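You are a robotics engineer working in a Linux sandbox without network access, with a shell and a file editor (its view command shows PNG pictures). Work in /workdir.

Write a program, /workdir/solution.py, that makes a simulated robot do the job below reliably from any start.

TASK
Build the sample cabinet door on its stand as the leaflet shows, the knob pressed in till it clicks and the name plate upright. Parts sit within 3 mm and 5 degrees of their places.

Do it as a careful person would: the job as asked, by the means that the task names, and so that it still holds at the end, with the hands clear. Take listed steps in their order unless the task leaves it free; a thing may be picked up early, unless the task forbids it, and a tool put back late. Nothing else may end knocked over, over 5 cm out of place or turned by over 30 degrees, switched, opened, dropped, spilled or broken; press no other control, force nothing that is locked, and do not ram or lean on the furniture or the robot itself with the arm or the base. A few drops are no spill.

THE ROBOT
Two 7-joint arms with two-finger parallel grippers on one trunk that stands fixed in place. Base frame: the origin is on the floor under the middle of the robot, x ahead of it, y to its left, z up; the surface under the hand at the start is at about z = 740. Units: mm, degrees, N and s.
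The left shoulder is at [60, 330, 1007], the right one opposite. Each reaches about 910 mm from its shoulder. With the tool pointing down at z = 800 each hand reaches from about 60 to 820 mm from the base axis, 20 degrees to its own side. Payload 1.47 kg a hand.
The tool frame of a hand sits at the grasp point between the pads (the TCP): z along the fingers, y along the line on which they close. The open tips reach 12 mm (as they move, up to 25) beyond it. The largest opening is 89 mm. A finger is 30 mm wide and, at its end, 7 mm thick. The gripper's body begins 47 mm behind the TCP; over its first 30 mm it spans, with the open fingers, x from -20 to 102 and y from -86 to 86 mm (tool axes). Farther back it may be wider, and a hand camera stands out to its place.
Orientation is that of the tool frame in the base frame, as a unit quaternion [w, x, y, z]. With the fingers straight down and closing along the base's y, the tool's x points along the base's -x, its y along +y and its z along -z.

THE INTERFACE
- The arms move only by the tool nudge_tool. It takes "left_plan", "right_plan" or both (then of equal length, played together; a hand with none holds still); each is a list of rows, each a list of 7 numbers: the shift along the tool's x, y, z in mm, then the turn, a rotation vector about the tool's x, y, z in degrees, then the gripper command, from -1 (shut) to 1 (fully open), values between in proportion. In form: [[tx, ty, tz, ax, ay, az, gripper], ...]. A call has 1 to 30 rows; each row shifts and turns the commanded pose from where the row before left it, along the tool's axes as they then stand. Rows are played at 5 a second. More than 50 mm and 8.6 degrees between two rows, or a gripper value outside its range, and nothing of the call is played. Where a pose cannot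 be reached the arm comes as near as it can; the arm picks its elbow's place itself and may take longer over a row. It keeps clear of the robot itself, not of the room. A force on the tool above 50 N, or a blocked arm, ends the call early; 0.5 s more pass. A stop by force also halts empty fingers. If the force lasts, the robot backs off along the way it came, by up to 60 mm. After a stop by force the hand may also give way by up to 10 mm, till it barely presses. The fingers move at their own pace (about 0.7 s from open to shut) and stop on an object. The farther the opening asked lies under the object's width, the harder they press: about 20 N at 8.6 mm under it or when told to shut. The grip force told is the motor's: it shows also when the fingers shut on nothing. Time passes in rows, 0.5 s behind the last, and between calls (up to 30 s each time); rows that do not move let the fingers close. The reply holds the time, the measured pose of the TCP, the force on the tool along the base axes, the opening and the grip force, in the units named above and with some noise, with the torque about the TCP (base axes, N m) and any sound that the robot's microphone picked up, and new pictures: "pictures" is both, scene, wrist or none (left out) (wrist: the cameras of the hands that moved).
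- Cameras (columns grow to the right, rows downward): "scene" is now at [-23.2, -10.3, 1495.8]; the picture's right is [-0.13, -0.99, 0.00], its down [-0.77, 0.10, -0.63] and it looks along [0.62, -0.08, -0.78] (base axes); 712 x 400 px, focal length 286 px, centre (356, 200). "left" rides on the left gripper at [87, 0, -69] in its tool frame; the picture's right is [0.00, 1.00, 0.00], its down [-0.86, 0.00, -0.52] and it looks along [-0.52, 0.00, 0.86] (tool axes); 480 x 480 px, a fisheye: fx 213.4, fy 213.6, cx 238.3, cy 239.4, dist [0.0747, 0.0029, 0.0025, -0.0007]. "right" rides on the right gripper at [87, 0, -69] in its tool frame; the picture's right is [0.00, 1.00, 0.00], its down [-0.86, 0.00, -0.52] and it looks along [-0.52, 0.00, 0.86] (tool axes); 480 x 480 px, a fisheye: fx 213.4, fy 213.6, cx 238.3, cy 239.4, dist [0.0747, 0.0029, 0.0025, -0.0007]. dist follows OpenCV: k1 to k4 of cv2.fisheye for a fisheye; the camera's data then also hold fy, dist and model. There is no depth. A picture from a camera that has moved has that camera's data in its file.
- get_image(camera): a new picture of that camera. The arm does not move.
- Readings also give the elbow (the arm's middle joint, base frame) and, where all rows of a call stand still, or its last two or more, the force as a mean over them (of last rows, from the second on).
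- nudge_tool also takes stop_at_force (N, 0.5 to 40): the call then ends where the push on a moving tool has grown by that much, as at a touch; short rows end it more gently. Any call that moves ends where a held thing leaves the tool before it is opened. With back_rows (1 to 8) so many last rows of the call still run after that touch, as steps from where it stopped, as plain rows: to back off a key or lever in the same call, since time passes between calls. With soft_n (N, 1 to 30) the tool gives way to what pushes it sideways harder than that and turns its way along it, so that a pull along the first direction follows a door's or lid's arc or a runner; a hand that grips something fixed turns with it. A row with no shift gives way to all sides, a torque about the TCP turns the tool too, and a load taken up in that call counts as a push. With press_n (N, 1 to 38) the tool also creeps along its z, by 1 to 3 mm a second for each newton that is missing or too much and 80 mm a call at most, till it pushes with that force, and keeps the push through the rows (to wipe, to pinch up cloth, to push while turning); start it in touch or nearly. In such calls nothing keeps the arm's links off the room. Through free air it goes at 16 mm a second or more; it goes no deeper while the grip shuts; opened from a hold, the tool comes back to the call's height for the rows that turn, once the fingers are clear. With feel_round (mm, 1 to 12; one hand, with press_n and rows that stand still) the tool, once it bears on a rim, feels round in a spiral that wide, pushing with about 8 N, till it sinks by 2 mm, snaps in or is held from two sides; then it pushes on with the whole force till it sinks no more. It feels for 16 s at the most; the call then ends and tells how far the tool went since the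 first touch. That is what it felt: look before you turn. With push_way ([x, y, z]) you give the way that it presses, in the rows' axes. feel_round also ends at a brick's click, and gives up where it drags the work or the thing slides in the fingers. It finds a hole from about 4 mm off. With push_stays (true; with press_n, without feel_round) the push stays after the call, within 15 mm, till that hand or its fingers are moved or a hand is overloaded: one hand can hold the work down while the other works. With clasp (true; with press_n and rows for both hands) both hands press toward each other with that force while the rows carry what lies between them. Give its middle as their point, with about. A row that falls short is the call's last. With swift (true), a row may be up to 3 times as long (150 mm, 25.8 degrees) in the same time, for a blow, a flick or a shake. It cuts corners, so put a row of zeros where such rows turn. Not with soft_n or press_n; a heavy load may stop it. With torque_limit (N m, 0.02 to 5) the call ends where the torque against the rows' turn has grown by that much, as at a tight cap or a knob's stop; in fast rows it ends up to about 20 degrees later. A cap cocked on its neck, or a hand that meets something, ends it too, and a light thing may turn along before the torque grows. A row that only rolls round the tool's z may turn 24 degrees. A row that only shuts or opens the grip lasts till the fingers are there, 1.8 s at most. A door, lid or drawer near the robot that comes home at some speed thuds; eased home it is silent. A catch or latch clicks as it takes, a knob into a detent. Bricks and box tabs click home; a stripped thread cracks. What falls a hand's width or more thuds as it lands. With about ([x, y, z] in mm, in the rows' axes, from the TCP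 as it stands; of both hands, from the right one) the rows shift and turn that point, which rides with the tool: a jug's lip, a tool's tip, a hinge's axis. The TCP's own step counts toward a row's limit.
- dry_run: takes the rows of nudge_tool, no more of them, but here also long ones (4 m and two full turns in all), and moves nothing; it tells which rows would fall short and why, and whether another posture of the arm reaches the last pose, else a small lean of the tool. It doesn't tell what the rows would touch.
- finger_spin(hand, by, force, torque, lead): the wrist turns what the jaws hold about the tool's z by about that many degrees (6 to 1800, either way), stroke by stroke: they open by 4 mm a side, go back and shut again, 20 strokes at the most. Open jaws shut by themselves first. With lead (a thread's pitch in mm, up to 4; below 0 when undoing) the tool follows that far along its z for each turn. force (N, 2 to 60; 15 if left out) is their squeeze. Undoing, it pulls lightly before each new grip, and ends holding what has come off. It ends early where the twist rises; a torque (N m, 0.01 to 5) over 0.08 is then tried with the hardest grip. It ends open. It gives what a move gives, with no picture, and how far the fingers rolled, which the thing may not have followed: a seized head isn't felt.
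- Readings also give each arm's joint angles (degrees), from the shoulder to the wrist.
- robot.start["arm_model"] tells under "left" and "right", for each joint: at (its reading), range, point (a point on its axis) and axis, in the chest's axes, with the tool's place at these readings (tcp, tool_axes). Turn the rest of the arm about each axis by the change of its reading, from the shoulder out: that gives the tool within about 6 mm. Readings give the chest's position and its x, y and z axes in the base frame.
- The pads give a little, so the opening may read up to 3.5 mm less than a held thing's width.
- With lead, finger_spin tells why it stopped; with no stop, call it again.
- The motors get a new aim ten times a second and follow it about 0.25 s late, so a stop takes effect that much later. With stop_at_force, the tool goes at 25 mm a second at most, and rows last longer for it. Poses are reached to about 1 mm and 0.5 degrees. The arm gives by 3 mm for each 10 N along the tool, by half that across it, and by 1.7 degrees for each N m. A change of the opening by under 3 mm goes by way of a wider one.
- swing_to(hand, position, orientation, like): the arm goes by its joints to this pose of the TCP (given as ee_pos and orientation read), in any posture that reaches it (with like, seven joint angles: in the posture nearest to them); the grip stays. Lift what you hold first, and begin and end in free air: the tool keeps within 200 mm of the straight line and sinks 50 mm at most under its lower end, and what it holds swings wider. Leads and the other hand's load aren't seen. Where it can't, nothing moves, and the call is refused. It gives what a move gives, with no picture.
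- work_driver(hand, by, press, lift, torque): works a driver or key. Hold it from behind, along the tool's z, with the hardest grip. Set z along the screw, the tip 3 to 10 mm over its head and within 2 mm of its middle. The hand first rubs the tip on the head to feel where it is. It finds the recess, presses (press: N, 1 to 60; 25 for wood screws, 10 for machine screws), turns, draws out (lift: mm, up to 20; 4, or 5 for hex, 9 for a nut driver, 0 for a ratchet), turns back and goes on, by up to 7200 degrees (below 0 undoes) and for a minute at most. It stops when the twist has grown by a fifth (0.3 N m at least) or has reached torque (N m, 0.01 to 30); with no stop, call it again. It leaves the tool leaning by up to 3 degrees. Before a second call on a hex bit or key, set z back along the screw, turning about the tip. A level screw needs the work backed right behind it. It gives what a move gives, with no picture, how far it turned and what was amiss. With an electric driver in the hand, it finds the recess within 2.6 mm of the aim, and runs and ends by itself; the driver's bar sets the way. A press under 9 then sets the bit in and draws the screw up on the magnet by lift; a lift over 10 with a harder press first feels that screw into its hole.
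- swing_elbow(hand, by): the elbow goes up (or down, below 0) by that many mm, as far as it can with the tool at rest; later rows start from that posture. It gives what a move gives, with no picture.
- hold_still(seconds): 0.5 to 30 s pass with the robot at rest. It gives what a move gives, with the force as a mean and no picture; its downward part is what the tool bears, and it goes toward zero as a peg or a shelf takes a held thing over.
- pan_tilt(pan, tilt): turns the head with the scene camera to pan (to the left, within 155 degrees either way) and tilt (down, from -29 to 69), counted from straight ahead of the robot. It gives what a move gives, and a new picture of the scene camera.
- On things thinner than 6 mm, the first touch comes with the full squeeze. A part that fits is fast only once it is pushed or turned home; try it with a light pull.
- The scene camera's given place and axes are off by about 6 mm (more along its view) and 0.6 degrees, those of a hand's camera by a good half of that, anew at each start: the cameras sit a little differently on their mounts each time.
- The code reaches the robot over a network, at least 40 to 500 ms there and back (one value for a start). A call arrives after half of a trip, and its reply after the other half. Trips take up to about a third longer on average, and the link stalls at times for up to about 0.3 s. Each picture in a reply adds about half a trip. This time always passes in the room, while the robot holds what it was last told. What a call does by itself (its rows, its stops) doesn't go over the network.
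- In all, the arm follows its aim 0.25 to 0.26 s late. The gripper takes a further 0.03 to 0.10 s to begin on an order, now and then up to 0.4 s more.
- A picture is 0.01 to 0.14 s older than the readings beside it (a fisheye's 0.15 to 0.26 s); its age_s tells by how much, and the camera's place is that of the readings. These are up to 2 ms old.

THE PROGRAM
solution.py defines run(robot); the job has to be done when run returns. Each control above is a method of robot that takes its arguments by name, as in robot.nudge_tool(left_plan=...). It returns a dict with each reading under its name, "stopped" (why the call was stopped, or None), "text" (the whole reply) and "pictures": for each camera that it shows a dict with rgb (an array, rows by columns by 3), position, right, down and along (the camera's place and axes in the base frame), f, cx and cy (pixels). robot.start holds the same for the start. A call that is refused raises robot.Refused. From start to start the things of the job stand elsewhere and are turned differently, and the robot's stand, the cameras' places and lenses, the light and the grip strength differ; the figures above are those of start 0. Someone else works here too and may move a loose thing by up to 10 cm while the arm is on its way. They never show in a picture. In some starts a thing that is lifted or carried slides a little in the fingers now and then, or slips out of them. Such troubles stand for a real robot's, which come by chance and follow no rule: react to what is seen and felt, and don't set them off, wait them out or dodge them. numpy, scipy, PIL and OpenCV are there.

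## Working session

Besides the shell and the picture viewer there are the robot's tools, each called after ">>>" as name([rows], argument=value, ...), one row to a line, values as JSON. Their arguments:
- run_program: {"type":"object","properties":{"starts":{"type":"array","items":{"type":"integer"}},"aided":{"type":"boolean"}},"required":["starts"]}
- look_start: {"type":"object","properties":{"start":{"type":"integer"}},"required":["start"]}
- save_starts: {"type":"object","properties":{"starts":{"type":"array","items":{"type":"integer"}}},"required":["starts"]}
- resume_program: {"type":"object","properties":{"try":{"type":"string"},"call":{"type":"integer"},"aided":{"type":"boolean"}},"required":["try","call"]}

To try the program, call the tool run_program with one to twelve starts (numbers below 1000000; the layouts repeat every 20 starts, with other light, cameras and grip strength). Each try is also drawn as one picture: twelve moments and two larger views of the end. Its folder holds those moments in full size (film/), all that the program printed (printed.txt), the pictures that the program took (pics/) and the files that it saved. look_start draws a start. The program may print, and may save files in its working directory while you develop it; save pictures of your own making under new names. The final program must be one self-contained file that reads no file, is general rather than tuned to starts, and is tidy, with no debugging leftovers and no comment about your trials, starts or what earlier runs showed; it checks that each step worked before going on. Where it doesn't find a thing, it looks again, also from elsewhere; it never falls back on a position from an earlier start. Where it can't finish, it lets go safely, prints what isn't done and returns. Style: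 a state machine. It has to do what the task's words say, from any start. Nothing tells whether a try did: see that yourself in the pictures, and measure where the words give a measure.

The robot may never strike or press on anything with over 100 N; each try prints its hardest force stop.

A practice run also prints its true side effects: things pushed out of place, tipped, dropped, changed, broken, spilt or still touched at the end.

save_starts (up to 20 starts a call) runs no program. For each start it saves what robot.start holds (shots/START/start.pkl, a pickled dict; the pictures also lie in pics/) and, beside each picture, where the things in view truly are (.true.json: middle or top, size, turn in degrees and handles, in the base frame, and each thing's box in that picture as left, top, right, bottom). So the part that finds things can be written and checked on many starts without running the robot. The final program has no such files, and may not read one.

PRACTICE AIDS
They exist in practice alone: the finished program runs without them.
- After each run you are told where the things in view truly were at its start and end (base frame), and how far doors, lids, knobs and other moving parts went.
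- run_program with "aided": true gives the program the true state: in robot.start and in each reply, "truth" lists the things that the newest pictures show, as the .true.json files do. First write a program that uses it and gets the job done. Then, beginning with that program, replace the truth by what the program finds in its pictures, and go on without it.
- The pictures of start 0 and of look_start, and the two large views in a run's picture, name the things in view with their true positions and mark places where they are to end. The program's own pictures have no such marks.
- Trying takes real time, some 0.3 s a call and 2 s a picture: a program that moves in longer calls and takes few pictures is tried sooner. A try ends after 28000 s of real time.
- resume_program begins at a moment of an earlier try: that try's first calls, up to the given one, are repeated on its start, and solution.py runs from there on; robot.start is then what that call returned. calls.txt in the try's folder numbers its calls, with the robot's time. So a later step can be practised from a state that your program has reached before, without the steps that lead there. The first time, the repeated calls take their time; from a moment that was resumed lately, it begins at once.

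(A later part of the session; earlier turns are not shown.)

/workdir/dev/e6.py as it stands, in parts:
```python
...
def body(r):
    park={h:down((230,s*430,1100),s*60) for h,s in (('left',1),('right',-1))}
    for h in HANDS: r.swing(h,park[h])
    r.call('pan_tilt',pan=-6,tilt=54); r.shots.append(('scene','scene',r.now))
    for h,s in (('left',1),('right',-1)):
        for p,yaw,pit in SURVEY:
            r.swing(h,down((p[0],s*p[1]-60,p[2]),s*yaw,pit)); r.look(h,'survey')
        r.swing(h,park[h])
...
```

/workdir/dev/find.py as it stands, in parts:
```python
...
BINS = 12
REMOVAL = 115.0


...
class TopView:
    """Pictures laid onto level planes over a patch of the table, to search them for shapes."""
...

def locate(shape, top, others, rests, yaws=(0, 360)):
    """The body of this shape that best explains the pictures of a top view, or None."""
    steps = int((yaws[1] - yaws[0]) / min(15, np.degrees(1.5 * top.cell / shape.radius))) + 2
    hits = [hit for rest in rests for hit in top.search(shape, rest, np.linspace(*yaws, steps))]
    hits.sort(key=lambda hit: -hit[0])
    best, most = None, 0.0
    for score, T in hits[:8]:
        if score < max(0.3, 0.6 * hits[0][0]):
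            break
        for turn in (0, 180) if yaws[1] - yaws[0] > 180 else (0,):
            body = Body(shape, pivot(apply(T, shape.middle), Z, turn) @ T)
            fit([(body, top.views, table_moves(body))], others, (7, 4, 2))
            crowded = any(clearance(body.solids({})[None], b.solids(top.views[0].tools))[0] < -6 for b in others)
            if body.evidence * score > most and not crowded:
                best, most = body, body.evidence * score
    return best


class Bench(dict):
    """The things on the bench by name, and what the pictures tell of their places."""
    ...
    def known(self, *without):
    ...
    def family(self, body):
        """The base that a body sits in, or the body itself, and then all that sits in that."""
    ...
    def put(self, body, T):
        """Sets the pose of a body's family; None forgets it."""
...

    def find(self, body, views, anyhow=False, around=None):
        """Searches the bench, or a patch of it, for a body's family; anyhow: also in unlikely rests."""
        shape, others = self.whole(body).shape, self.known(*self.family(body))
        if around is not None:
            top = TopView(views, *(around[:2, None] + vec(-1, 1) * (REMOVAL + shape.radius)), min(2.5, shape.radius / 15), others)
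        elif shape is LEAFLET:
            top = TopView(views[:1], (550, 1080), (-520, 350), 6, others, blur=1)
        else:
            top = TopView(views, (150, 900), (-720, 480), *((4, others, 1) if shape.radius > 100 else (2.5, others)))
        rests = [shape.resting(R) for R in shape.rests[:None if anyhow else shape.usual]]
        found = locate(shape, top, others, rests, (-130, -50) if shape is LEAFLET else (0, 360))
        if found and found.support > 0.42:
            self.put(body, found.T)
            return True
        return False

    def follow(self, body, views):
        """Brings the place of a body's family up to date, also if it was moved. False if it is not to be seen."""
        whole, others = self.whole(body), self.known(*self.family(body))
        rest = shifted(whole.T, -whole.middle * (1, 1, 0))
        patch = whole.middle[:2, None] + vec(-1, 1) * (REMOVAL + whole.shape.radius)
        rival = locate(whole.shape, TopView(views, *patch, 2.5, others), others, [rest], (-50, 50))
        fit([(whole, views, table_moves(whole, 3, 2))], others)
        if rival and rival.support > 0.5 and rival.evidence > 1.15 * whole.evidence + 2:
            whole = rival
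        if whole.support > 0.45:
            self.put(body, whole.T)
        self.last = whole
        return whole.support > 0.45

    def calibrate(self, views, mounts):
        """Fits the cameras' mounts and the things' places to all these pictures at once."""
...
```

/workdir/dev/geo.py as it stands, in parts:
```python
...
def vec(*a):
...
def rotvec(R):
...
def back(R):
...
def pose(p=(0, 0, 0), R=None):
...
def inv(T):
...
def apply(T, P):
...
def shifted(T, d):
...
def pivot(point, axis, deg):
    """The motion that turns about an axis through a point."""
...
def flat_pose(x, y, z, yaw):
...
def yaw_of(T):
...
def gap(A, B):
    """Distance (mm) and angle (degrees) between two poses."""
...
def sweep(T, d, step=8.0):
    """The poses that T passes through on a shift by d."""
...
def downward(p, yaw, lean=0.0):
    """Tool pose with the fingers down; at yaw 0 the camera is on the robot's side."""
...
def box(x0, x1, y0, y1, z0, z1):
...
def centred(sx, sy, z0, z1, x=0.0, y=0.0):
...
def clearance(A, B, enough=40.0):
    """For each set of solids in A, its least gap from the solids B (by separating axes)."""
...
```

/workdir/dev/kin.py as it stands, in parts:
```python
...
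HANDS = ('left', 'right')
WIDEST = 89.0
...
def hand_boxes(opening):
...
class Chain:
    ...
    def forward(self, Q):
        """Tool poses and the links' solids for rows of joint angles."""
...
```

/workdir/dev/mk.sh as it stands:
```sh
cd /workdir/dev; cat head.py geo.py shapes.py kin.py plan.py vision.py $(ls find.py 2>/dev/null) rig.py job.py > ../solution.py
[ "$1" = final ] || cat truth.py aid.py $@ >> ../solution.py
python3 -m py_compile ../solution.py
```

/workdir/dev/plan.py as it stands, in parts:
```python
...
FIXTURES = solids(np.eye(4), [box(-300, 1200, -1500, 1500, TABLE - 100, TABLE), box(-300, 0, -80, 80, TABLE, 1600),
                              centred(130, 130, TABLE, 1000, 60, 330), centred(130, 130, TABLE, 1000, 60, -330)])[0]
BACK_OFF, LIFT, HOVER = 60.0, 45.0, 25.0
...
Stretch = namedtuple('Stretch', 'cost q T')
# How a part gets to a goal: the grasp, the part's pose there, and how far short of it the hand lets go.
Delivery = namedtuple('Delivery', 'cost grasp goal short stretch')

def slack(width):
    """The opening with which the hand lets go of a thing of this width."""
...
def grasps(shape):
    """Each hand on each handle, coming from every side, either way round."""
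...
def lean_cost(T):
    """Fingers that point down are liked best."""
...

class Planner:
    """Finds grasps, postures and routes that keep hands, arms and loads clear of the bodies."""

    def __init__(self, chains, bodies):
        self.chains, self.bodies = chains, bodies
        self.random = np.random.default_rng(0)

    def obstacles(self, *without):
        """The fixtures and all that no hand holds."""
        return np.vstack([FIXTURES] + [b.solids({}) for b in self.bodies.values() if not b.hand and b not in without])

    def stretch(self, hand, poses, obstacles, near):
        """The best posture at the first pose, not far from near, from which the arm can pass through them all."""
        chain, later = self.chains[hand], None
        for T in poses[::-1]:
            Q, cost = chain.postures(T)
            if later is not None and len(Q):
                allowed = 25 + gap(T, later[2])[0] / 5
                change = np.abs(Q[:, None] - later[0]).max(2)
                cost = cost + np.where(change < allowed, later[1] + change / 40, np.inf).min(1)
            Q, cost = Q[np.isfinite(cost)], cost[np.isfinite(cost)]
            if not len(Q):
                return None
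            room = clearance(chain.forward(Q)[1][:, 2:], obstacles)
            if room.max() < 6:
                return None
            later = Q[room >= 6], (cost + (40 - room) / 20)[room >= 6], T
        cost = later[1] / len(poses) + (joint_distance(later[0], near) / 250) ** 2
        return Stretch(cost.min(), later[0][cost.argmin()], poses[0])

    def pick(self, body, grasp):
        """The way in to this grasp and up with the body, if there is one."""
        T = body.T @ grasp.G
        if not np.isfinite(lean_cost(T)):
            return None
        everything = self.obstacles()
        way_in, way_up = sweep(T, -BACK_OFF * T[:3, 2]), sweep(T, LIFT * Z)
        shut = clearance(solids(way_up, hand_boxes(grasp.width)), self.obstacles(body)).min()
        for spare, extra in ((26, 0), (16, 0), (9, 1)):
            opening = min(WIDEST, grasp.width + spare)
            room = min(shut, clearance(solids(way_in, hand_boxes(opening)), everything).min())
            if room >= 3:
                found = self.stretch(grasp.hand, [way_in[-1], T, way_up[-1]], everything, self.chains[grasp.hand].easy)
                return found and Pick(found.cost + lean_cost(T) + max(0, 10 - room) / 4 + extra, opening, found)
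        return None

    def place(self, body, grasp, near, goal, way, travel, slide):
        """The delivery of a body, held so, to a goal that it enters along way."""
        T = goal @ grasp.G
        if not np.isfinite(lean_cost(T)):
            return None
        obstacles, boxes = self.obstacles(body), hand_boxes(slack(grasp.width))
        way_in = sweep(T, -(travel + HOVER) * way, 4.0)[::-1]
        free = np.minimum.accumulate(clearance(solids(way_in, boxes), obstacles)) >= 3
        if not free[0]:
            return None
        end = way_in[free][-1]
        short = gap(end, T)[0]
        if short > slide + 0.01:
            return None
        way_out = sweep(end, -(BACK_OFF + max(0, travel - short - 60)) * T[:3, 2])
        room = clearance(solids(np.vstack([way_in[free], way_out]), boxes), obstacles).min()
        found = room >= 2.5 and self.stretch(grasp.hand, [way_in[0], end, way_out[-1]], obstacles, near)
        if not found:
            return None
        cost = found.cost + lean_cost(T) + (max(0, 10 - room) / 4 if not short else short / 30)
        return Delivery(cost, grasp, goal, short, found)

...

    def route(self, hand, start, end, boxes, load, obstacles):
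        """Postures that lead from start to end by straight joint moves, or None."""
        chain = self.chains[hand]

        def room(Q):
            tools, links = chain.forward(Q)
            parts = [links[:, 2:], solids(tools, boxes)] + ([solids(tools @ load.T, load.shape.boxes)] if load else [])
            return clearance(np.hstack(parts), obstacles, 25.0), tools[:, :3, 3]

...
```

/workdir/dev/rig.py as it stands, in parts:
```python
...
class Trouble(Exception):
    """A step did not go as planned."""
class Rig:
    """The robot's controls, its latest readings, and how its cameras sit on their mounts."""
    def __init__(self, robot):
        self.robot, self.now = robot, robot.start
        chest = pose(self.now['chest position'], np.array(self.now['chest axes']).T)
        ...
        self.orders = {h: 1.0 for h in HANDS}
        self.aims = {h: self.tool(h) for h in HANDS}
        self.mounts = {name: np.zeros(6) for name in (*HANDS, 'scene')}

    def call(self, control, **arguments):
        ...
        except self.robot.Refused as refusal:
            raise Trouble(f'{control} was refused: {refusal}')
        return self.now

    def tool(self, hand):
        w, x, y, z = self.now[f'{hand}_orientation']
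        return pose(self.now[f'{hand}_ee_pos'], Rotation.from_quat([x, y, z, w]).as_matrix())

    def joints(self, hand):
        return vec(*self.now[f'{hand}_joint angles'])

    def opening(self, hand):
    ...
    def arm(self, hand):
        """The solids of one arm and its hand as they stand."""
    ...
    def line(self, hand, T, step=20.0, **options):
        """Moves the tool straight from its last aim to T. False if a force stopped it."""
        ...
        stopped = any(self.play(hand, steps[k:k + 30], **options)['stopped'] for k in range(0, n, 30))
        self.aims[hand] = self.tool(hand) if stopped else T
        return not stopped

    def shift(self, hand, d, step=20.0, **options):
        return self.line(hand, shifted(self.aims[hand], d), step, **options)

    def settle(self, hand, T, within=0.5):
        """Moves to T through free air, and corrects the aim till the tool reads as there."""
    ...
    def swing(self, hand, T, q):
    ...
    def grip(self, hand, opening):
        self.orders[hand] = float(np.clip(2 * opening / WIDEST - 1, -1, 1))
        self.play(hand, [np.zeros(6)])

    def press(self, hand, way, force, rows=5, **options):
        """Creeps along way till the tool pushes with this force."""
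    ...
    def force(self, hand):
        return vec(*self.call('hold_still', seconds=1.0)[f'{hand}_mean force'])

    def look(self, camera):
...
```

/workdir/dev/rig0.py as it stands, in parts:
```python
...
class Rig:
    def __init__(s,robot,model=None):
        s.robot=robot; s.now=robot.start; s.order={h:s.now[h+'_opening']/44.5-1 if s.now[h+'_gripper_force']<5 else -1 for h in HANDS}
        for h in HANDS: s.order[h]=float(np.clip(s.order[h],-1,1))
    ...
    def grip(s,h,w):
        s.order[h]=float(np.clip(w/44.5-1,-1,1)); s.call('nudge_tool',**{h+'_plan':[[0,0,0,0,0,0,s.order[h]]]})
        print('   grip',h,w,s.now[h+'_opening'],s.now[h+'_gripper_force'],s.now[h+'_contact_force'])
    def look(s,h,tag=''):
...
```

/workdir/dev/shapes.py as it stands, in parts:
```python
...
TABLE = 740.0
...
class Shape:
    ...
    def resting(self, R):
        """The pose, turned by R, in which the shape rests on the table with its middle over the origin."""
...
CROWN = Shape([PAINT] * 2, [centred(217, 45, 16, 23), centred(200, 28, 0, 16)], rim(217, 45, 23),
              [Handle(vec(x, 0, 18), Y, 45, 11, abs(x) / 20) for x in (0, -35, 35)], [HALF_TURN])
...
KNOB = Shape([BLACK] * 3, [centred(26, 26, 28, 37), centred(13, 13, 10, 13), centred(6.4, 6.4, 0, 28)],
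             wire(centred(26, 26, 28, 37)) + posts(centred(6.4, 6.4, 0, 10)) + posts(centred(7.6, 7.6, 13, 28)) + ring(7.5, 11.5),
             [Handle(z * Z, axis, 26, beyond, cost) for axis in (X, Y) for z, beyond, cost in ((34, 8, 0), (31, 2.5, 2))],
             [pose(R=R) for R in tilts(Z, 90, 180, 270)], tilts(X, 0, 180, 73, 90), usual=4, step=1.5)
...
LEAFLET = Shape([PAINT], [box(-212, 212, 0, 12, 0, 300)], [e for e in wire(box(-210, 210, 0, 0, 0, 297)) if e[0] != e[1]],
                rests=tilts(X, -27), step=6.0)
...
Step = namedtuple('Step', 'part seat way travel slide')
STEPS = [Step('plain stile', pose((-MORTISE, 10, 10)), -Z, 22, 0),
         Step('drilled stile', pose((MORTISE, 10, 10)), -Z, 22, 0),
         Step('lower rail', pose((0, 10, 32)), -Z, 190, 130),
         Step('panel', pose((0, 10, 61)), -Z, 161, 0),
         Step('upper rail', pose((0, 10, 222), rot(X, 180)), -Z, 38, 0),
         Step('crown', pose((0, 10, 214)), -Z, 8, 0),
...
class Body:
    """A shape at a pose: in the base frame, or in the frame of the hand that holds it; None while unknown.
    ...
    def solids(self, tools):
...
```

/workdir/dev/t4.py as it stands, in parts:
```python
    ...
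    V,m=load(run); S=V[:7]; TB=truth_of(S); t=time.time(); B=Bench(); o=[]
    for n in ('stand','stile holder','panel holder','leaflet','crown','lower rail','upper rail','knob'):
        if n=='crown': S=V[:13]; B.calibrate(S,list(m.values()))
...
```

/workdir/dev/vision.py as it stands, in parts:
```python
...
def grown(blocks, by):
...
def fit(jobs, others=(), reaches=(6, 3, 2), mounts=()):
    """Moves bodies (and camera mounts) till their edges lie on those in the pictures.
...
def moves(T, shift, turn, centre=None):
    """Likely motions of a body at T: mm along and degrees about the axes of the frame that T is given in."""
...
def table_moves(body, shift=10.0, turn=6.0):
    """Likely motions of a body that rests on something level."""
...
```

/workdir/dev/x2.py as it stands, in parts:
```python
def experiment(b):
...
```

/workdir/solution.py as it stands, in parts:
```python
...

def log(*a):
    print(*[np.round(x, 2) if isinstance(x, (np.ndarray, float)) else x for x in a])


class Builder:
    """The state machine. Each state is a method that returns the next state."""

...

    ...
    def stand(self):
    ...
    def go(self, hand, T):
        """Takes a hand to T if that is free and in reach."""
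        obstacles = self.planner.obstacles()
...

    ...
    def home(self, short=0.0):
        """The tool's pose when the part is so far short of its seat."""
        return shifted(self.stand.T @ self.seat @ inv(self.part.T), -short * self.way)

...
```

```bash
cd /workdir/dev; python3 - <<'E'
s=open('plan.py').read()
a=s.index('class Planner:'); b=s.index('    def stretch(')
s=s[:a]+'''class Planner:
    """Finds grasps, postures and routes that keep hands, arms and loads clear of the things on the bench."""

    def __init__(self, chains, bench):
        self.chains, self.bench = chains, bench
        self.unknown = []
        self.random = np.random.default_rng(0)

    def obstacles(self, *without):
        """The fixtures, the space not known to be free, and all that no hand holds."""
        return np.vstack([FIXTURES, solids(np.eye(4), self.unknown)[0]] + [b.solids({}) for b in self.bench.known(*without) if not b.hand])

'''+s[b:]
a=s.index('    def place('); b=s.index('    def route(')
s=s[:a]+'''    def place(self, body, grasp, near, goal):
        """The delivery of a body, held so, to a goal."""
        T = goal.T @ grasp.G
        if not np.isfinite(lean_cost(T)):
            return None
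        obstacles, boxes = self.obstacles(body), hand_boxes(slack(grasp.width))
        way_in = sweep(T, -(goal.travel + HOVER) * goal.way, 4.0)[::-1]
        free = np.minimum.accumulate(clearance(solids(way_in, boxes), obstacles)) >= 3
        if not free[0]:
            return None
        end = way_in[free][-1]
        short = gap(end, T)[0]
        if short > goal.slide + 0.01:
            return None
        way_out = sweep(end, -(BACK_OFF + max(0, goal.travel - short - 60)) * T[:3, 2])
        room = clearance(solids(np.vstack([way_in[free], way_out]), boxes), obstacles).min()
        found = room >= 2.5 and self.stretch(grasp.hand, [way_in[0], end, way_out[-1]], obstacles, near)
        if not found:
            return None
        cost = goal.cost + found.cost + lean_cost(T) + (max(0, 10 - room) / 4 if not short else short / 30 + 2)
        return Delivery(cost, goal, short, found)

    def direct(self, body, goals, barred=(), patience=60):
        """The best plan in which one grasp takes a body to one of the goals, or None."""
        options = []
        for grasp in grasps(body.shape):
            cost = grasp.cost + lean_cost(body.T @ grasp.G) + sum(4 for b in barred if b.hand == grasp.hand and gap(grasp.G, b.G)[1] < 20)
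            if np.isfinite(cost):
                options += [(cost + goal.cost + lean_cost(goal.T @ grasp.G), cost, grasp, goal) for goal in goals]
        best, picks = None, {}
        for least, cost, grasp, goal in sorted(options, key=lambda o: o[0]):
            if least + 1.0 >= (best.cost if best else np.inf) or patience <= 0:
                break
            if id(grasp) not in picks:
                picks[id(grasp)] = self.pick(body, grasp)
            pick = picks[id(grasp)]
            delivery = pick and self.place(body, grasp, pick.stretch.q, goal)
            if delivery:
                patience -= 1
                if not best or cost + pick.cost + delivery.cost < best.cost:
                    best = Plan(cost + pick.cost + delivery.cost, grasp, pick, delivery)
        return best

    def lay_goals(self, body, spots, worth):
        """Goals on the table for a body; worth gives the cost of each of its rests."""
        shape, goals, others = body.shape, [], self.obstacles(body)[1:]
        rooms = clearance(np.array([solids(pose(spot), centred(1, 1, 0, 1))[0] for spot in spots]), others, 150.0)
        for k in np.argsort(-rooms)[:3]:
            for R, cost in zip(shape.rests, worth):
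                for yaw in range(0, 360, 45):
                    T = flat_pose(*spots[k][:2], 0, yaw) @ shape.resting(R)
                    if clearance(solids(T, shape.boxes), others)[0] > 25:
                        goals += [Goal(T @ turn, -Z, 0, 8, cost + (150 - rooms[k]) / 50) for turn in shape.turns]
        return goals

    def by_table(self, body, goals, spots, barred):
        """The best plan that lays a body down so that a second grasp can take it to the goals."""
        start, worth = body.T, []
        for R in body.shape.rests:
            trial = self.lay_goals(body, spots, [0] * len(body.shape.rests))
            body.T = shifted(body.shape.resting(R), apply(trial[0].T, body.shape.middle) * (1, 1, 0)) if trial else start
            onward = self.direct(body, goals, patience=5)
            body.T = start
            worth.append(onward.cost if onward else 30.0 if abs(R[2] @ start[2, :3]) < 0.9 else np.inf)
        return self.direct(body, self.lay_goals(body, spots, worth), barred)

'''+s[b:]
s=s.replace('''# How a part gets to a goal: the grasp, the part's pose there, and how far short of it the hand lets go.
Delivery = namedtuple('Delivery', 'cost grasp goal short stretch')''','''# A pose for a part, with its way in, travel and slide as in a Step.
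Goal = namedtuple('Goal', 'T way travel slide cost')
# How a held part gets to a goal, and how far short of it the hand lets go.
Delivery = namedtuple('Delivery', 'cost goal short stretch')
Plan = namedtuple('Plan', 'cost grasp pick delivery')''')
s=s.replace("found.cost + lean_cost(T) + max(0, 10 - room) / 4 + extra","found.cost + max(0, 10 - room) / 4 + extra")
open('plan.py','w').write(s)

s=open('find.py').read()
s=s.replace('''    def find(self, body, views, anyhow=False, around=None):
        """Searches the bench, or a patch of it, for a body's family; anyhow: also in unlikely rests."""
        shape, others = self.whole(body).shape, self.known(*self.family(body))
        if around is not None:
            top = TopView(views, *(around[:2, None] + vec(-1, 1) * (REMOVAL + shape.radius)), min(2.5, shape.radius / 15), others)
        elif shape is LEAFLET:''','''    def find(self, body, views, anyhow=False):
        """Searches for a body's family, near its place if it has one; anyhow: also in unlikely rests."""
        whole, others = self.whole(body), self.known(*self.family(body))
        shape = whole.shape
        if whole.T is not None:
            top = surroundings(whole, views, others)
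        elif shape is LEAFLET:''')
s=s.replace('''        patch = whole.middle[:2, None] + vec(-1, 1) * (REMOVAL + whole.shape.radius)
        rival = locate(whole.shape, TopView(views, *patch, 2.5, others), others, [rest], (-50, 50))''','''        rival = locate(whole.shape, surroundings(whole, views, others), others, [rest], (-50, 50))''')
s=s.replace('''def locate(''','''def surroundings(body, views, others):
    """The top view of the patch within which someone may have moved a body."""
    radius = body.shape.radius
    return TopView(views, *(body.middle[:2, None] + vec(-1, 1) * (115 + radius)), min(2.5, radius / 15), others)


def locate(''').replace("REMOVAL = 115.0\n","")
open('find.py','w').write(s)

s=open('rig.py').read()
s=s.replace('''        self.aims = {h''','''        self.loads, self.sounds = {}, ''
        self.aims = {h''')
s=s.replace('''            raise Trouble(f'{control} was refused: {refusal}')
        return self.now
''','''            raise Trouble(f'{control} was refused: {refusal}')
        self.sounds += str(self.now.get('heard') or '')
        for hand, width in list(self.loads.items()):
            if self.opening(hand) < max(1.5, width - 6):
                del self.loads[hand]
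                self.aims[hand] = self.tool(hand)
                raise Trouble(f'the {hand} hand lost its load')
        return self.now
''')
s=s.replace('''        self.orders[hand] = float''','''        self.loads.pop(hand, None)
        self.orders[hand] = float''')
s=s.replace('''        self.aims[hand] = self.tool(hand)

    def force(self, hand):
        return vec(*self.call('hold_still', seconds=1.0)[f'{hand}_mean force'])
''','''        self.aims[hand] = self.tool(hand)
''')
open('rig.py','w').write(s)
E
cat > job.py <<'E'
# ---------------------------------------------------------------- the job

SIDE = {'left': 1, 'right': -1}
OTHER = {'left': 'right', 'right': 'left'}
TRIES = 8
# Offsets (mm) at which a part is tried on its joint, one after the other.
PROBES = [(0, 0), (0, 0)] + [(r * np.cos(a), r * np.sin(a)) for r, n in ((1, 6), (2, 10)) for a in np.arange(n) * 2 * np.pi / n]


class Builder:
    """The state machine. Each state is a method that returns the next state."""

    def __init__(self, robot):
        self.rig, self.bench = Rig(robot), Bench()
        self.planner = Planner(self.rig.chains, self.bench)
        self.stand = self.bench['stand']
        self.todo = list(STEPS)
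        self.hand, self.grasp, self.pick, self.delivery, self.seat = HANDS[0], None, None, None, None
        self.doubts, self.barred, self.spots = {'knob'}, [], []
        self.troubles, self.surveys, self.retreat = 0, 0, None

    def run(self):
        state = self.survey
        while state:
            try:
                state = state()
            except Trouble as trouble:
                print(f'{self.step.part if self.todo else "end"}: {trouble}')
                self.troubles += 1
                state = self.recover if self.troubles < TRIES else self.give_up if self.troubles < TRIES + 3 else None
        print('Not done: ' + ', '.join(step.part for step in self.todo) if self.todo else 'The door is built.')

    @property
    def step(self):
        return self.todo[0]

    @property
    def part(self):
        return self.bench[self.step.part]

    @property
    def way(self):
        return self.stand.T[:3, :3] @ self.step.way

    # ---- moving and looking

    def travel(self, hand, stretch):
        """Takes a hand along a free route to the start of a stretch. False if there is none."""
        rig, chain = self.rig, self.rig.chains[hand]
        load = next((b for b in self.bench.values() if b.hand == hand), None)
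        obstacles = np.vstack([self.planner.obstacles(), grown(rig.arm(OTHER[hand]), 10)])
        path = self.planner.route(hand, rig.joints(hand), stretch.q, hand_boxes(rig.opening(hand)), load, obstacles)
        if path is None:
            return False
        self.retreat = None
        stops = [q for a, b in zip(path, path[1:]) for q in np.linspace(a, b, int(np.abs(a - b)[:6].max() / 45) + 2)[1:]]
        for q, T in zip(stops, [*chain.forward(stops)[0][:-1], stretch.T]):
            rig.swing(hand, T, q)
        return True

    def go(self, hand, T):
        """Takes a hand to T if that is free and in reach."""
        obstacles = np.vstack([self.planner.obstacles(), self.rig.arm(OTHER[hand])])
        free = clearance(solids(T, hand_boxes(self.rig.opening(hand))), obstacles)[0] > 25
        stretch = free and self.planner.stretch(hand, [T], obstacles, self.rig.joints(hand))
        return bool(stretch) and self.travel(hand, stretch)

    def park(self, hand):
        T = downward((230, 430 * SIDE[hand], 1100), 60 * SIDE[hand])
        if gap(self.rig.tool(hand), T)[0] > 20 and not self.go(hand, T):
            raise Trouble(f'the {hand} hand finds no way to its rest')

    def overview(self):
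        """Pictures of the whole bench from the head and from above; each time from other places."""
        rig, shift = self.rig, ((0, 0), (40, -130), (40, 130))[self.surveys % 3]
        for hand in HANDS:
            self.park(hand)
        rig.call('pan_tilt', pan=shift[1] / 10 - 6, tilt=54)
        views = [rig.view('scene', rig.now['pictures']['scene'])]
        for hand in set(HANDS) - set(rig.loads):
            rig.grip(hand, WIDEST)
            for x, y, yaw, lean in ((400, 220, 0, 0), (500, 20, 90, -10), (480, 200, 190, -10)):
                if self.go(hand, downward((x + shift[0], SIDE[hand] * y + shift[1] - 70, 1050), SIDE[hand] * yaw, lean)):
                    views.append(rig.look(hand))
            self.park(hand)
        return views

    def close_ups(self, hand, point, count):
        """Pictures of a point from one hand, turned differently for each and as near as there is room."""
        views = []
        self.park(OTHER[hand])
        self.rig.grip(hand, WIDEST)
        for yaw in (10, 100, 190, 280):
            for height in (110, 150, 200, 280):
                T = downward(point + height * Z, SIDE[hand] * yaw)
                if len(views) < count and self.go(hand, shifted(T, -30 * T[:3, 0])):
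                    views.append(self.rig.look(hand))
                    break
        return views

    def fence(self):
        """Keeps the hands off whatever may stand to the left and right of the kit."""
        ys = np.concatenate([apply(b.T, b.shape.corners)[:, 1] for b in self.bench.known(self.bench['leaflet']) if not b.hand])
        self.planner.unknown = [box(200, 1100, *span, TABLE, TABLE + 105) for span in ((ys.max() + 60, 1200), (-1200, ys.min() - 60))]

    def sight(self):
        """Looks how the part lies in the hand, also if it has slid. Returns the picture."""
        part, view = self.part, self.rig.look(self.hand)
        down = -view.tools[self.hand][2, :3] * (1, 0, 1)
        trials = [Body(part.shape, shifted(pivot(np.zeros(3), Y, turn) @ part.T, slide * down), self.hand)
                  for slide in (0, 5, 10) for turn in (0, -7, 7, -15, 15)]
        for k, trial in enumerate(trials):
            fit([(trial, [view], moves(trial.T, (2, 0.5, 2), (0.7, 3, 0.7), np.zeros(3)))], self.bench.known(part), (6, 3, 2))
            if k == 0 and trial.support > 0.75:
                break
        best = max(trials[:k + 1], key=lambda t: t.evidence * (1.15 if t is trials[0] else 1))
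        log('  held', (best.T @ inv(part.T))[:3, 3], rotvec((best.T @ inv(part.T))[:3, :3]), best.support, k)
        part.T = best.T
        return view

    def home(self, short=0.0):
        """The tool's pose when the part is so far short of its seat."""
        return shifted(self.stand.T @ self.seat @ inv(self.part.T), -short * self.way)

    def short(self):
        """How far the part is short of its seat."""
        return (self.home()[:3, 3] - self.rig.tool(self.hand)[:3, 3]) @ self.way

    def goals(self):
        step = self.step
        return [Goal(self.stand.T @ step.seat @ turn, self.way, step.travel, step.slide, 0) for turn in self.part.shape.turns]

    # ---- states: finding

    def survey(self):
        """Looks over the bench for all that is not known yet."""
        bench, mounts, first = self.bench, list(self.rig.mounts.values()), not self.spots
        self.planner.unknown = [box(150, 1100, -900, 900, TABLE, TABLE + 250)]
        views = self.overview()
        self.surveys += 1
        for name in ('stand', 'stile holder', 'panel holder', 'leaflet'):
            if bench[name].T is None and bench.find(bench[name], views) and first:
                bench.calibrate(views, mounts)
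        if any(bench[name].T is None for name in ('stand', 'stile holder', 'panel holder')):
            raise Trouble('the stand or a holder is not to be seen')
        self.fence()
        if first:
            for hand in HANDS:
                views += self.close_ups(hand, (self.stand.middle + vec(300, -70, 800)) / 2, 3)
            bench.calibrate(views, mounts)
        for name, body in bench.items():
            if body.T is None and name != 'leaflet' and bench.find(body, views, self.surveys > 1):
                self.spots += [body.middle] if first else []
                self.doubts |= set() if first else {name}
        if first:
            bench.calibrate(views, mounts)
        self.fence()
        log('survey', *[b.T is not None for b in bench.values()], *mounts)
        return self.choose

    def choose(self):
        """Turns to the next part; of the two rails it takes the one that lies the right way up."""
        if not self.todo:
            return self.finish
        bench, (lower, upper) = self.bench, (self.bench['lower rail'], self.bench['upper rail'])
        if not lower.base and lower.T is not None and upper.T is not None and lower.T[2, 2] < upper.T[2, 2] - 0.5:
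            bench['lower rail'], bench['upper rail'] = upper, lower
        if self.part.T is None or self.stand.T is None:
            raise Trouble('the part is not to be seen')
        return self.examine if self.step.part in self.doubts and not self.part.base else self.prepare

    def examine(self):
        """Looks closely how a loose part lies."""
        part, views = self.part, []
        for hand in sorted(HANDS, key=lambda h: -SIDE[h] * part.middle[1]):
            views = views or self.close_ups(hand, part.middle, 2)
        if views and not self.bench.find(part, views, True):
            part.T = None
        self.doubts.discard(self.step.part)
        return self.choose

    # ---- states: fetching

    def prepare(self):
        """Plans the grasp; if no one grasp serves, the part is first laid down another way."""
        planner, part, fences = self.planner, self.part, self.planner.unknown
        for planner.unknown in (fences, []):
            plan = planner.direct(part, self.goals(), self.barred)
            if not plan or plan.cost > 16:
                detour = planner.by_table(part, self.goals(), self.spots, self.barred)
                plan = detour if detour and (not plan or detour.cost < plan.cost) else plan
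            if plan:
                _, self.grasp, self.pick, self.delivery = plan
                self.hand = self.grasp.hand
                log('==', self.step.part, self.hand, self.grasp.width, plan.cost, 'lean', np.degrees(np.arccos(-0.99999 * vec((part.T @ self.grasp.G)[2, 2], (self.delivery.goal.T @ self.grasp.G)[2, 2]))), self.delivery.short, self.delivery.goal.travel, 't', self.rig.now['time'])
                return self.reach
        self.doubts.add(self.step.part)
        raise Trouble('no grasp serves')

    def check_part(self, within):
        """Looks at the part. True if it is within so many mm and degrees of where it was."""
        part, before = self.part, self.part.T
        view = self.rig.look(self.hand)
        if not self.bench.follow(part, [view]):
            log('  unseen', self.bench.last.support, self.bench.last.seen)
            raise Trouble('the part is not where it was')
        if part.base:
            fit([(part, [view], moves(part.T, (1, 1, 0), (0.5, 0.5, 1)))], self.bench.known(), (4, 2))
        distance, angle = gap(before @ self.grasp.G, part.T @ self.grasp.G)
        log('  seen', distance, angle, self.bench.last.support, self.bench.last.seen)
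        return max(distance, angle) < within

    def reach(self):
        """Brings the open hand before the part."""
        self.park(OTHER[self.hand])
        self.rig.grip(self.hand, self.pick.opening)
        if not self.travel(self.hand, self.pick.stretch):
            self.barred.append(self.grasp)
            raise Trouble('no free route to the part')
        return self.take if self.check_part(6) else self.prepare

    def take(self):
        """Goes round the part with the fingers, and shuts them once it is seen between them."""
        rig, hand, part, grasp = self.rig, self.hand, self.part, self.grasp
        T = part.T @ grasp.G
        self.retreat = shifted(T, -BACK_OFF * T[:3, 2])
        rig.line(hand, self.retreat)
        if not rig.line(hand, T, 5, stop_at_force=5):
            self.barred.append(grasp)
            raise Trouble('the fingers met something')
        if not self.check_part(4):
            raise Trouble('the part is not between the fingers')
        rig.settle(hand, part.T @ grasp.G, 0.9)
        offset = (inv(rig.tool(hand)) @ part.T - inv(grasp.G))[:3, 3]
        rig.grip(hand, 0)
        if abs(rig.opening(hand) - grasp.width + 1) > 3:
            self.barred.append(grasp)
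            raise Trouble('the fingers did not shut on the part')
        log('  grip', rig.opening(hand), rig.now[hand + '_gripper_force'])
        part.T, part.hand, part.base = shifted(inv(grasp.G), offset * (1, 0, 1)), hand, None
        rig.loads[hand] = grasp.width
        return self.lift

    def lift(self):
        rig, hand = self.rig, self.hand
        self.retreat = shifted(rig.aims[hand], LIFT * Z)
        if not rig.line(hand, self.retreat, 5, stop_at_force=15):
            raise Trouble('the part does not come up')
        self.sight()
        return self.carry

    def reroute(self):
        """Plans anew for the part as it is held: to its seat, or else down onto the table."""
        part, near = self.part, self.rig.joints(self.hand)
        self.grasp = self.grasp._replace(G=inv(part.T))
        for goals in (self.goals(), self.planner.lay_goals(part, self.spots, [0] * len(part.shape.rests))):
            found = [d for d in (self.planner.place(part, self.grasp, near, goal) for goal in goals) if d]
            if found:
                self.delivery = min(found, key=lambda d: d.cost)
                return self.carry
        raise Trouble('no place in reach for the part')

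    def carry(self):
        goal = self.delivery.goal
        self.park(OTHER[self.hand])
        if not self.travel(self.hand, self.delivery.stretch):
            raise Trouble('no free route with the part')
        self.seat = inv(self.stand.T) @ goal.T
        return self.align if goal.travel else self.lay

    def lay(self):
        """Lowers the part onto the table and lets go."""
        rig, hand, part, goal = self.rig, self.hand, self.part, self.delivery.goal
        self.sight()
        self.retreat = rig.aims[hand]
        rig.line(hand, shifted(goal.T @ inv(part.T), 12 * Z))
        rig.shift(hand, (self.delivery.short - 13) * Z, 1.5, stop_at_force=3)
        self.let_go(goal.T, BACK_OFF)
        self.doubts.add(self.step.part)
        self.barred = []
        return self.choose

    def let_go(self, T, distance):
        """Opens the hand on the part, which stays at T, and draws back."""
        rig, hand = self.rig, self.hand
        self.part.T, self.part.hand = T, None
        self.retreat = shifted(rig.aims[hand], -distance * rig.aims[hand][:3, 2])
        rig.grip(hand, slack(self.grasp.width))
        rig.line(hand, self.retreat, 10)

    # ---- states: joining

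    def check_door(self, views):
        """Brings the stand's place up to date. True if it is about where it was."""
        before = self.stand.T
        if not self.bench.follow(self.stand, views):
            log('  door unseen', self.bench.last.support, self.bench.last.seen)
            self.bench.put(self.stand, None)
            raise Trouble('the stand is not where it was')
        log('  door', (inv(before) @ self.stand.T)[:2, 3], yaw_of(inv(before) @ self.stand.T), self.bench.last.support, self.bench.last.seen)
        return max(gap(before, self.stand.T)) < 6

    def align(self):
        """Looks at the part and its joint; a wide part that hides the joint is first held aside."""
        rig, hand = self.rig, self.hand
        self.retreat = rig.aims[hand]
        views = [self.sight()]
        if self.part.shape is CROWN:
            across = self.stand.T[:3, 1]
            rig.shift(hand, -60 * across * np.sign(across @ self.stand.middle))
            views.append(rig.look(hand))
            rig.line(hand, self.retreat)
        if not self.check_door(views):
            return self.reroute
        self.retreat = self.home(self.step.travel + HOVER)
        rig.line(hand, self.retreat)
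        if not rig.line(hand, self.home(self.step.travel + 6), 5, stop_at_force=4):
            raise Trouble('the part met something before its joint')
        if not self.check_door([self.sight()] + views[1:]):
            raise Trouble('the stand has moved')
        return self.click if self.part.shape is KNOB else self.enter

    def probes(self):
        """Sets the part just before its joint, each time a little elsewhere, with a new look now and then."""
        rig, hand, step = self.rig, self.hand, self.step
        for k, (u, v) in enumerate(PROBES):
            if k:
                rig.shift(hand, -self.way * (step.travel + 3 - self.short()))
            if k % 4 == 1:
                self.sight()
            rig.settle(hand, shifted(self.home(step.travel + 3), self.stand.T[:3, :3] @ (u * X + v * np.cross(X, step.way))))
            self.rel('aligned')
            yield
        raise Trouble('the part does not go in')

    def rel(self, tag):
        D = inv(self.stand.T) @ self.rig.tool(self.hand) @ self.part.T @ inv(self.seat)
        log('  ', tag, apply(D, self.seat[:3, 3]) - self.seat[:3, 3], self.rig.now[self.hand + '_contact_force'])

    def enter(self):
        """Feels for the joint with light touches."""
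        travel = self.step.travel
        for _ in self.probes():
            self.rig.shift(self.hand, self.way * (3 + min(10, travel)), 1.5, stop_at_force=3)
            self.rel('entered')
            if self.short() < travel - min(5, travel / 2):
                return self.insert

    def insert(self):
        """Slides the part down its joint and presses it home."""
        rig, hand, end = self.rig, self.hand, self.delivery.short
        while self.short() > end + 1:
            before = self.short()
            rig.shift(hand, self.way * min(80, before - end), 4, stop_at_force=6)
            self.rel('on')
            if self.short() > before - 2:
                break
        if not end:
            rig.press(hand, self.way, 12)
            self.rel('pressed')
            rig.shift(hand, -3.5 * self.way)
        if self.short() > end + 3.5:
            raise Trouble('the part sticks in its joint')
        return self.release

    def click(self):
        """Pushes the knob in till it is heard to click, and brings the door back upright."""
        rig, hand = self.rig, self.hand
        for _ in self.probes():
            rig.sounds = ''
            for force in (2.5, 4, 6):
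                rig.shift(hand, self.way * (self.short() + 11), 0.8, stop_at_force=force)
                rig.call('hold_still', seconds=0.5)
                self.rel('pushed')
                if 'snap' in rig.sounds or 'click' in rig.sounds:
                    rig.shift(hand, self.way * self.short(), 2)
                    self.rel('back')
                    return self.release
                if self.short() > 1.8:
                    break

    def release(self):
        depth = self.step.travel - self.delivery.short
        self.let_go(self.stand.T @ self.seat, BACK_OFF + max(0, depth - 60))
        return self.verify

    def verify(self):
        """Looks whether the part sits where it should."""
        bench, part, view = self.bench, self.part, self.rig.look(self.hand)
        door, middle = bench.whole(self.stand), pose(part.shape.middle)
        fit([(door, [view], table_moves(door, 2, 1)), (part, [view], moves(part.T, (2, 2, 2), (1, 1, 1), part.middle))],
            bench.known(*bench.family(self.stand)), (4, 3, 2))
        distance, angle = gap(door.T @ self.seat @ middle, part.T @ middle)
        log('   sits', distance, angle, part.support, part.seen)
        if part.support < 0.4 or distance > 4 or angle > 5:
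            raise Trouble('the part does not sit right')
        part.base, part.seat = self.stand, self.seat
        bench.put(self.stand, self.stand.T)
        self.todo.pop(0)
        self.troubles, self.barred = 0, []
        return self.choose

    # ---- states: trouble and the end

    def back_out(self):
        """Takes the hand out of whatever it is in; an empty hand opens first."""
        rig, hand = self.rig, self.hand
        if self.todo and self.part.hand and hand not in rig.loads:
            self.part.hand, self.part.T = None, None
        if hand not in rig.loads and self.pick:
            rig.grip(hand, self.pick.opening)
        if self.retreat is not None:
            rig.line(hand, self.retreat, 5, stop_at_force=20)
            self.retreat = None

    def recover(self):
        """Goes on from what is known once the hand is clear."""
        near = self.retreat is not None
        self.back_out()
        if not self.todo:
            return self.finish
        part = self.part
        if self.stand.T is None or part.T is None:
            return self.survey
        if part.hand:
            return self.reroute
        views = [self.rig.look(self.hand)] if near else self.close_ups(self.hand, part.middle, 2)
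        if not views or not self.bench.follow(part, views):
            self.bench.put(part, None)
            return self.survey
        return self.choose

    def give_up(self):
        """Puts down what the hand holds and clears the bench."""
        self.back_out()
        if self.todo and self.part.hand:
            part, near = self.part, self.rig.joints(self.hand)
            self.grasp = self.grasp._replace(G=inv(part.T))
            for goal in self.planner.lay_goals(part, self.spots, [0] * len(part.shape.rests)):
                self.delivery = self.planner.place(part, self.grasp, near, goal)
                if self.delivery and self.travel(self.hand, self.delivery.stretch):
                    self.lay()
                    break
        return self.finish

    def finish(self):
        for hand in HANDS:
            self.park(hand)


def run(robot):
    Builder(robot).run()


E
python3 - <<'E'
s=open('/workdir/dev/job.py').read()
s=s.replace('''class Builder:''','''def log(*a):
    print(*[np.round(x, 1 if isinstance(x, np.ndarray) else 2) if isinstance(x, (np.ndarray, float)) else x for x in a])


class Builder:''')
open('/workdir/dev/job.py','w').write(s)
E
OMP_NUM_THREADS=1 python3 t4.py 11 14 & OMP_NUM_THREADS=1 python3 t4.py 16 18; wait
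```

```text
11 stand 5s stile holder 8s panel holder 6s leaflet 1s crown 9s lower rail 14s upper rail 15s knob 23s
    stand 1.4/0 stile holder 0.7/1 panel holder 1.7/0 leaflet 14.8/2 crown 1.8/0 lower rail 1.1/1 upper rail 0.6/0 knob 1.1/2 1.0
14 stand 7s stile holder 9s panel holder 8s leaflet 1s crown 10s lower rail 15s upper rail 15s knob 23s
    stand 0.6/0 stile holder 0.5/0 panel holder 1.0/0 leaflet 17.9/1 crown 0.8/1 lower rail 0.5/0 upper rail 0.9/1 knob 0.7/88 0.29
16 stand 5s stile holder 6s panel holder 6s leaflet 1s crown 9s lower rail 16s upper rail 16s knob 26s
    stand 0.8/0 stile holder 0.7/0 panel holder 0.7/0 leaflet 15.4/1 crown 1.2/0 lower rail 0.4/0 upper rail 0.2/0 knob 1.1/146 0.29
18 stand 6s stile holder 10s panel holder 10s leaflet 2s crown 12s lower rail 16s upper rail 15s knob 23s
    stand 1.3/0 stile holder 0.6/0 panel holder 1.6/0 leaflet 12.7/1 crown 1.7/0 lower rail 1.0/1 upper rail 0.7/0 knob 0.9/1 1.0
```

```bash
cd /workdir/dev; ls ../runs/018_start2 ../runs/018_start2/pics | head -30; cat > aid.py <<'E'


import pickle, traceback
np.set_printoptions(precision=2, suppress=True, linewidth=200)
SHOTS = []; LOG = open('log.txt', 'w'); _print = print
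def log(*a):
    _print(*[np.round(x, 1 if isinstance(x, np.ndarray) else 2) if isinstance(x, (np.ndarray, float)) else x for x in a], file=LOG, flush=True)
def print(*a):
    log('PRINT', *a); _print(*a)
_call = Rig.call; _view = Rig.view; N = [0]
def call(self, control, **kw):
    try: return _call(self, control, **kw)
    finally:
        r = self.now
        ex = {k: v for k, v in r.items() if not k.startswith(('left_', 'right_', 'chest', 'head', 'stopped in')) and k not in ('text', 'time', 'truth', 'pictures') and v and 'allow' not in k}
        if 'as much as was asked' in str(ex.get('stopped')): del ex['stopped']
        if ex: log('   !', control, r['time'], {k[-30:]: (v[-110:] if isinstance(v, str) else v) for k, v in ex.items()})
def look(self, camera):
    self.call('hold_still', seconds=0.5)
    g = self.robot.get_image(camera=camera); self.truth = g.get('truth')
    return self.view(camera, g['pictures'][camera])
def view(self, camera, data):
    v = _view(self, camera, data); tr = getattr(self, 'truth', None) or self.now.get('truth') or []; self.truth = None
    if isinstance(tr, dict): tr = tr['things']
    B = BUILDER[0].bench; names = {id(b): k for k, b in B.items()}
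    SHOTS.append(dict(tag='/'.join(f.name for f in traceback.extract_stack()[-5:-1] if f.name not in ('look', 'run')), name=camera, data=data, tools=v.tools, blocks=v.blocks, truth=tr, time=self.now['time'],
                      joints={h: self.joints(h) for h in HANDS}, opening={h: self.opening(h) for h in HANDS}, model=self.robot.start.get('arm_model'),
                      mount=v.mount.copy(), bodies={k: (b.T, b.hand, b.base and names[id(b.base)], b.seat) for k, b in B.items()}))
    log('     #%d' % (len(SHOTS) - 1), camera, self.now['time'])
    return v
Rig.call, Rig.look, Rig.view = call, look, view
BUILDER = []
def run(robot):
    b = Builder(robot); BUILDER.append(b)
    try: experiment(b) if 'experiment' in globals() else b.run()
    finally: pickle.dump(SHOTS, open('shots.pkl', 'wb'))
E
sed -i 's/cat truth.py aid.py/cat aid.py/' mk.sh
sh mk.sh && echo ok; df -h /workdir | tail -1; du -sh ../runs
```

```text
../runs/018_start2:
calls.txt
film
film.png
pics
printed.txt
shots.pkl
solution.py

../runs/018_start2/pics:
000_left.json
000_left.png
000_right.json
000_right.png
000_scene.json
000_scene.png
005_scene.json
005_scene.png
009_left.json
009_left.png
015_left.json
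015_left.png
020_left.json
020_left.png
028_right.json
028_right.png
033_right.json
033_right.png
038_right.json
038_right.png
ok
/dev/vda        252G  1.8G   80G   3% /
357M	../runs
```

>>> run_program(starts=[3], aided=true)

```text
start 3: the program ran to its end; ended at 3070 s after 2129 calls; force stops 0; side effects: none; picture: runs/019_start3/film.png
truly, at the start (base frame, mm): sample stand middle [479.0, -129.0, 756.0], turned -99.0 degrees; plain stile middle [603.0, 66.0, 854.0], turned -91.0 degrees; drilled stile middle [552.0, 133.0, 854.0], turned -91.0 degrees; door rail middle [289.0, 45.0, 759.0], turned 103.0 degrees; door rail middle [365.0, -83.0, 759.0], turned -88.0 degrees; door panel middle [488.0, -356.0, 814.0], turned -96.0 degrees; crown moulding middle [274.0, -172.0, 751.0], turned 106.0 degrees; name plate middle [413.0, -349.0, 773.0], turned -96.0 degrees; square knob middle [392.0, 49.0, 758.0], turned -84.0 degrees; stile holder middle [546.0, 100.0, 755.0], turned -91.0 degrees; panel holder middle [453.0, -353.0, 754.0], turned -96.0 degrees; slate strip middle [476.0, 237.0, 746.0], turned -87.0 degrees; amber strip middle [526.0, 237.0, 746.0], turned -94.0 degrees; pearl strip middle [576.0, 237.0, 746.0], turned -88.0 degrees; square stone tile middle [641.0, 237.0, 746.0], turned -96.0 degrees; black strip middle [491.0, 377.0, 746.0], turned -88.0 degrees
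truly, at the end (base frame, mm): sample stand middle [481.0, -129.0, 756.0], turned -99.0 degrees; plain stile middle [503.0, -55.0, 856.0], turned -99.0 degrees; drilled stile middle [481.0, -206.0, 856.0], turned -99.0 degrees; door rail middle [491.0, -131.0, 791.0], turned 82.0 degrees; door rail middle [493.0, -130.0, 943.0], turned -98.0 degrees; door panel middle [492.0, -130.0, 867.0], turned -98.0 degrees; crown moulding middle [493.0, -131.0, 965.0], turned 82.0 degrees; name plate middle [413.0, -349.0, 773.0], turned -96.0 degrees; square knob middle [288.0, 4.0, 758.0], turned 89.0 degrees; panel holder middle [453.0, -353.0, 754.0], turned -96.0 degrees; wick cup middle [516.0, -486.0, 769.0], turned -90.0 degrees; black strip middle [491.0, 377.0, 746.0], turned -88.0 degrees
panel: the part does not go in
knob: the part does not go in
knob: the part does not go in
knob: the part does not go in
knob: the part does not go in
knob: the part does not go in
knob: the part does not go in
knob: the part does not go in
knob: the part does not go in
Not done: knob, name plate
```

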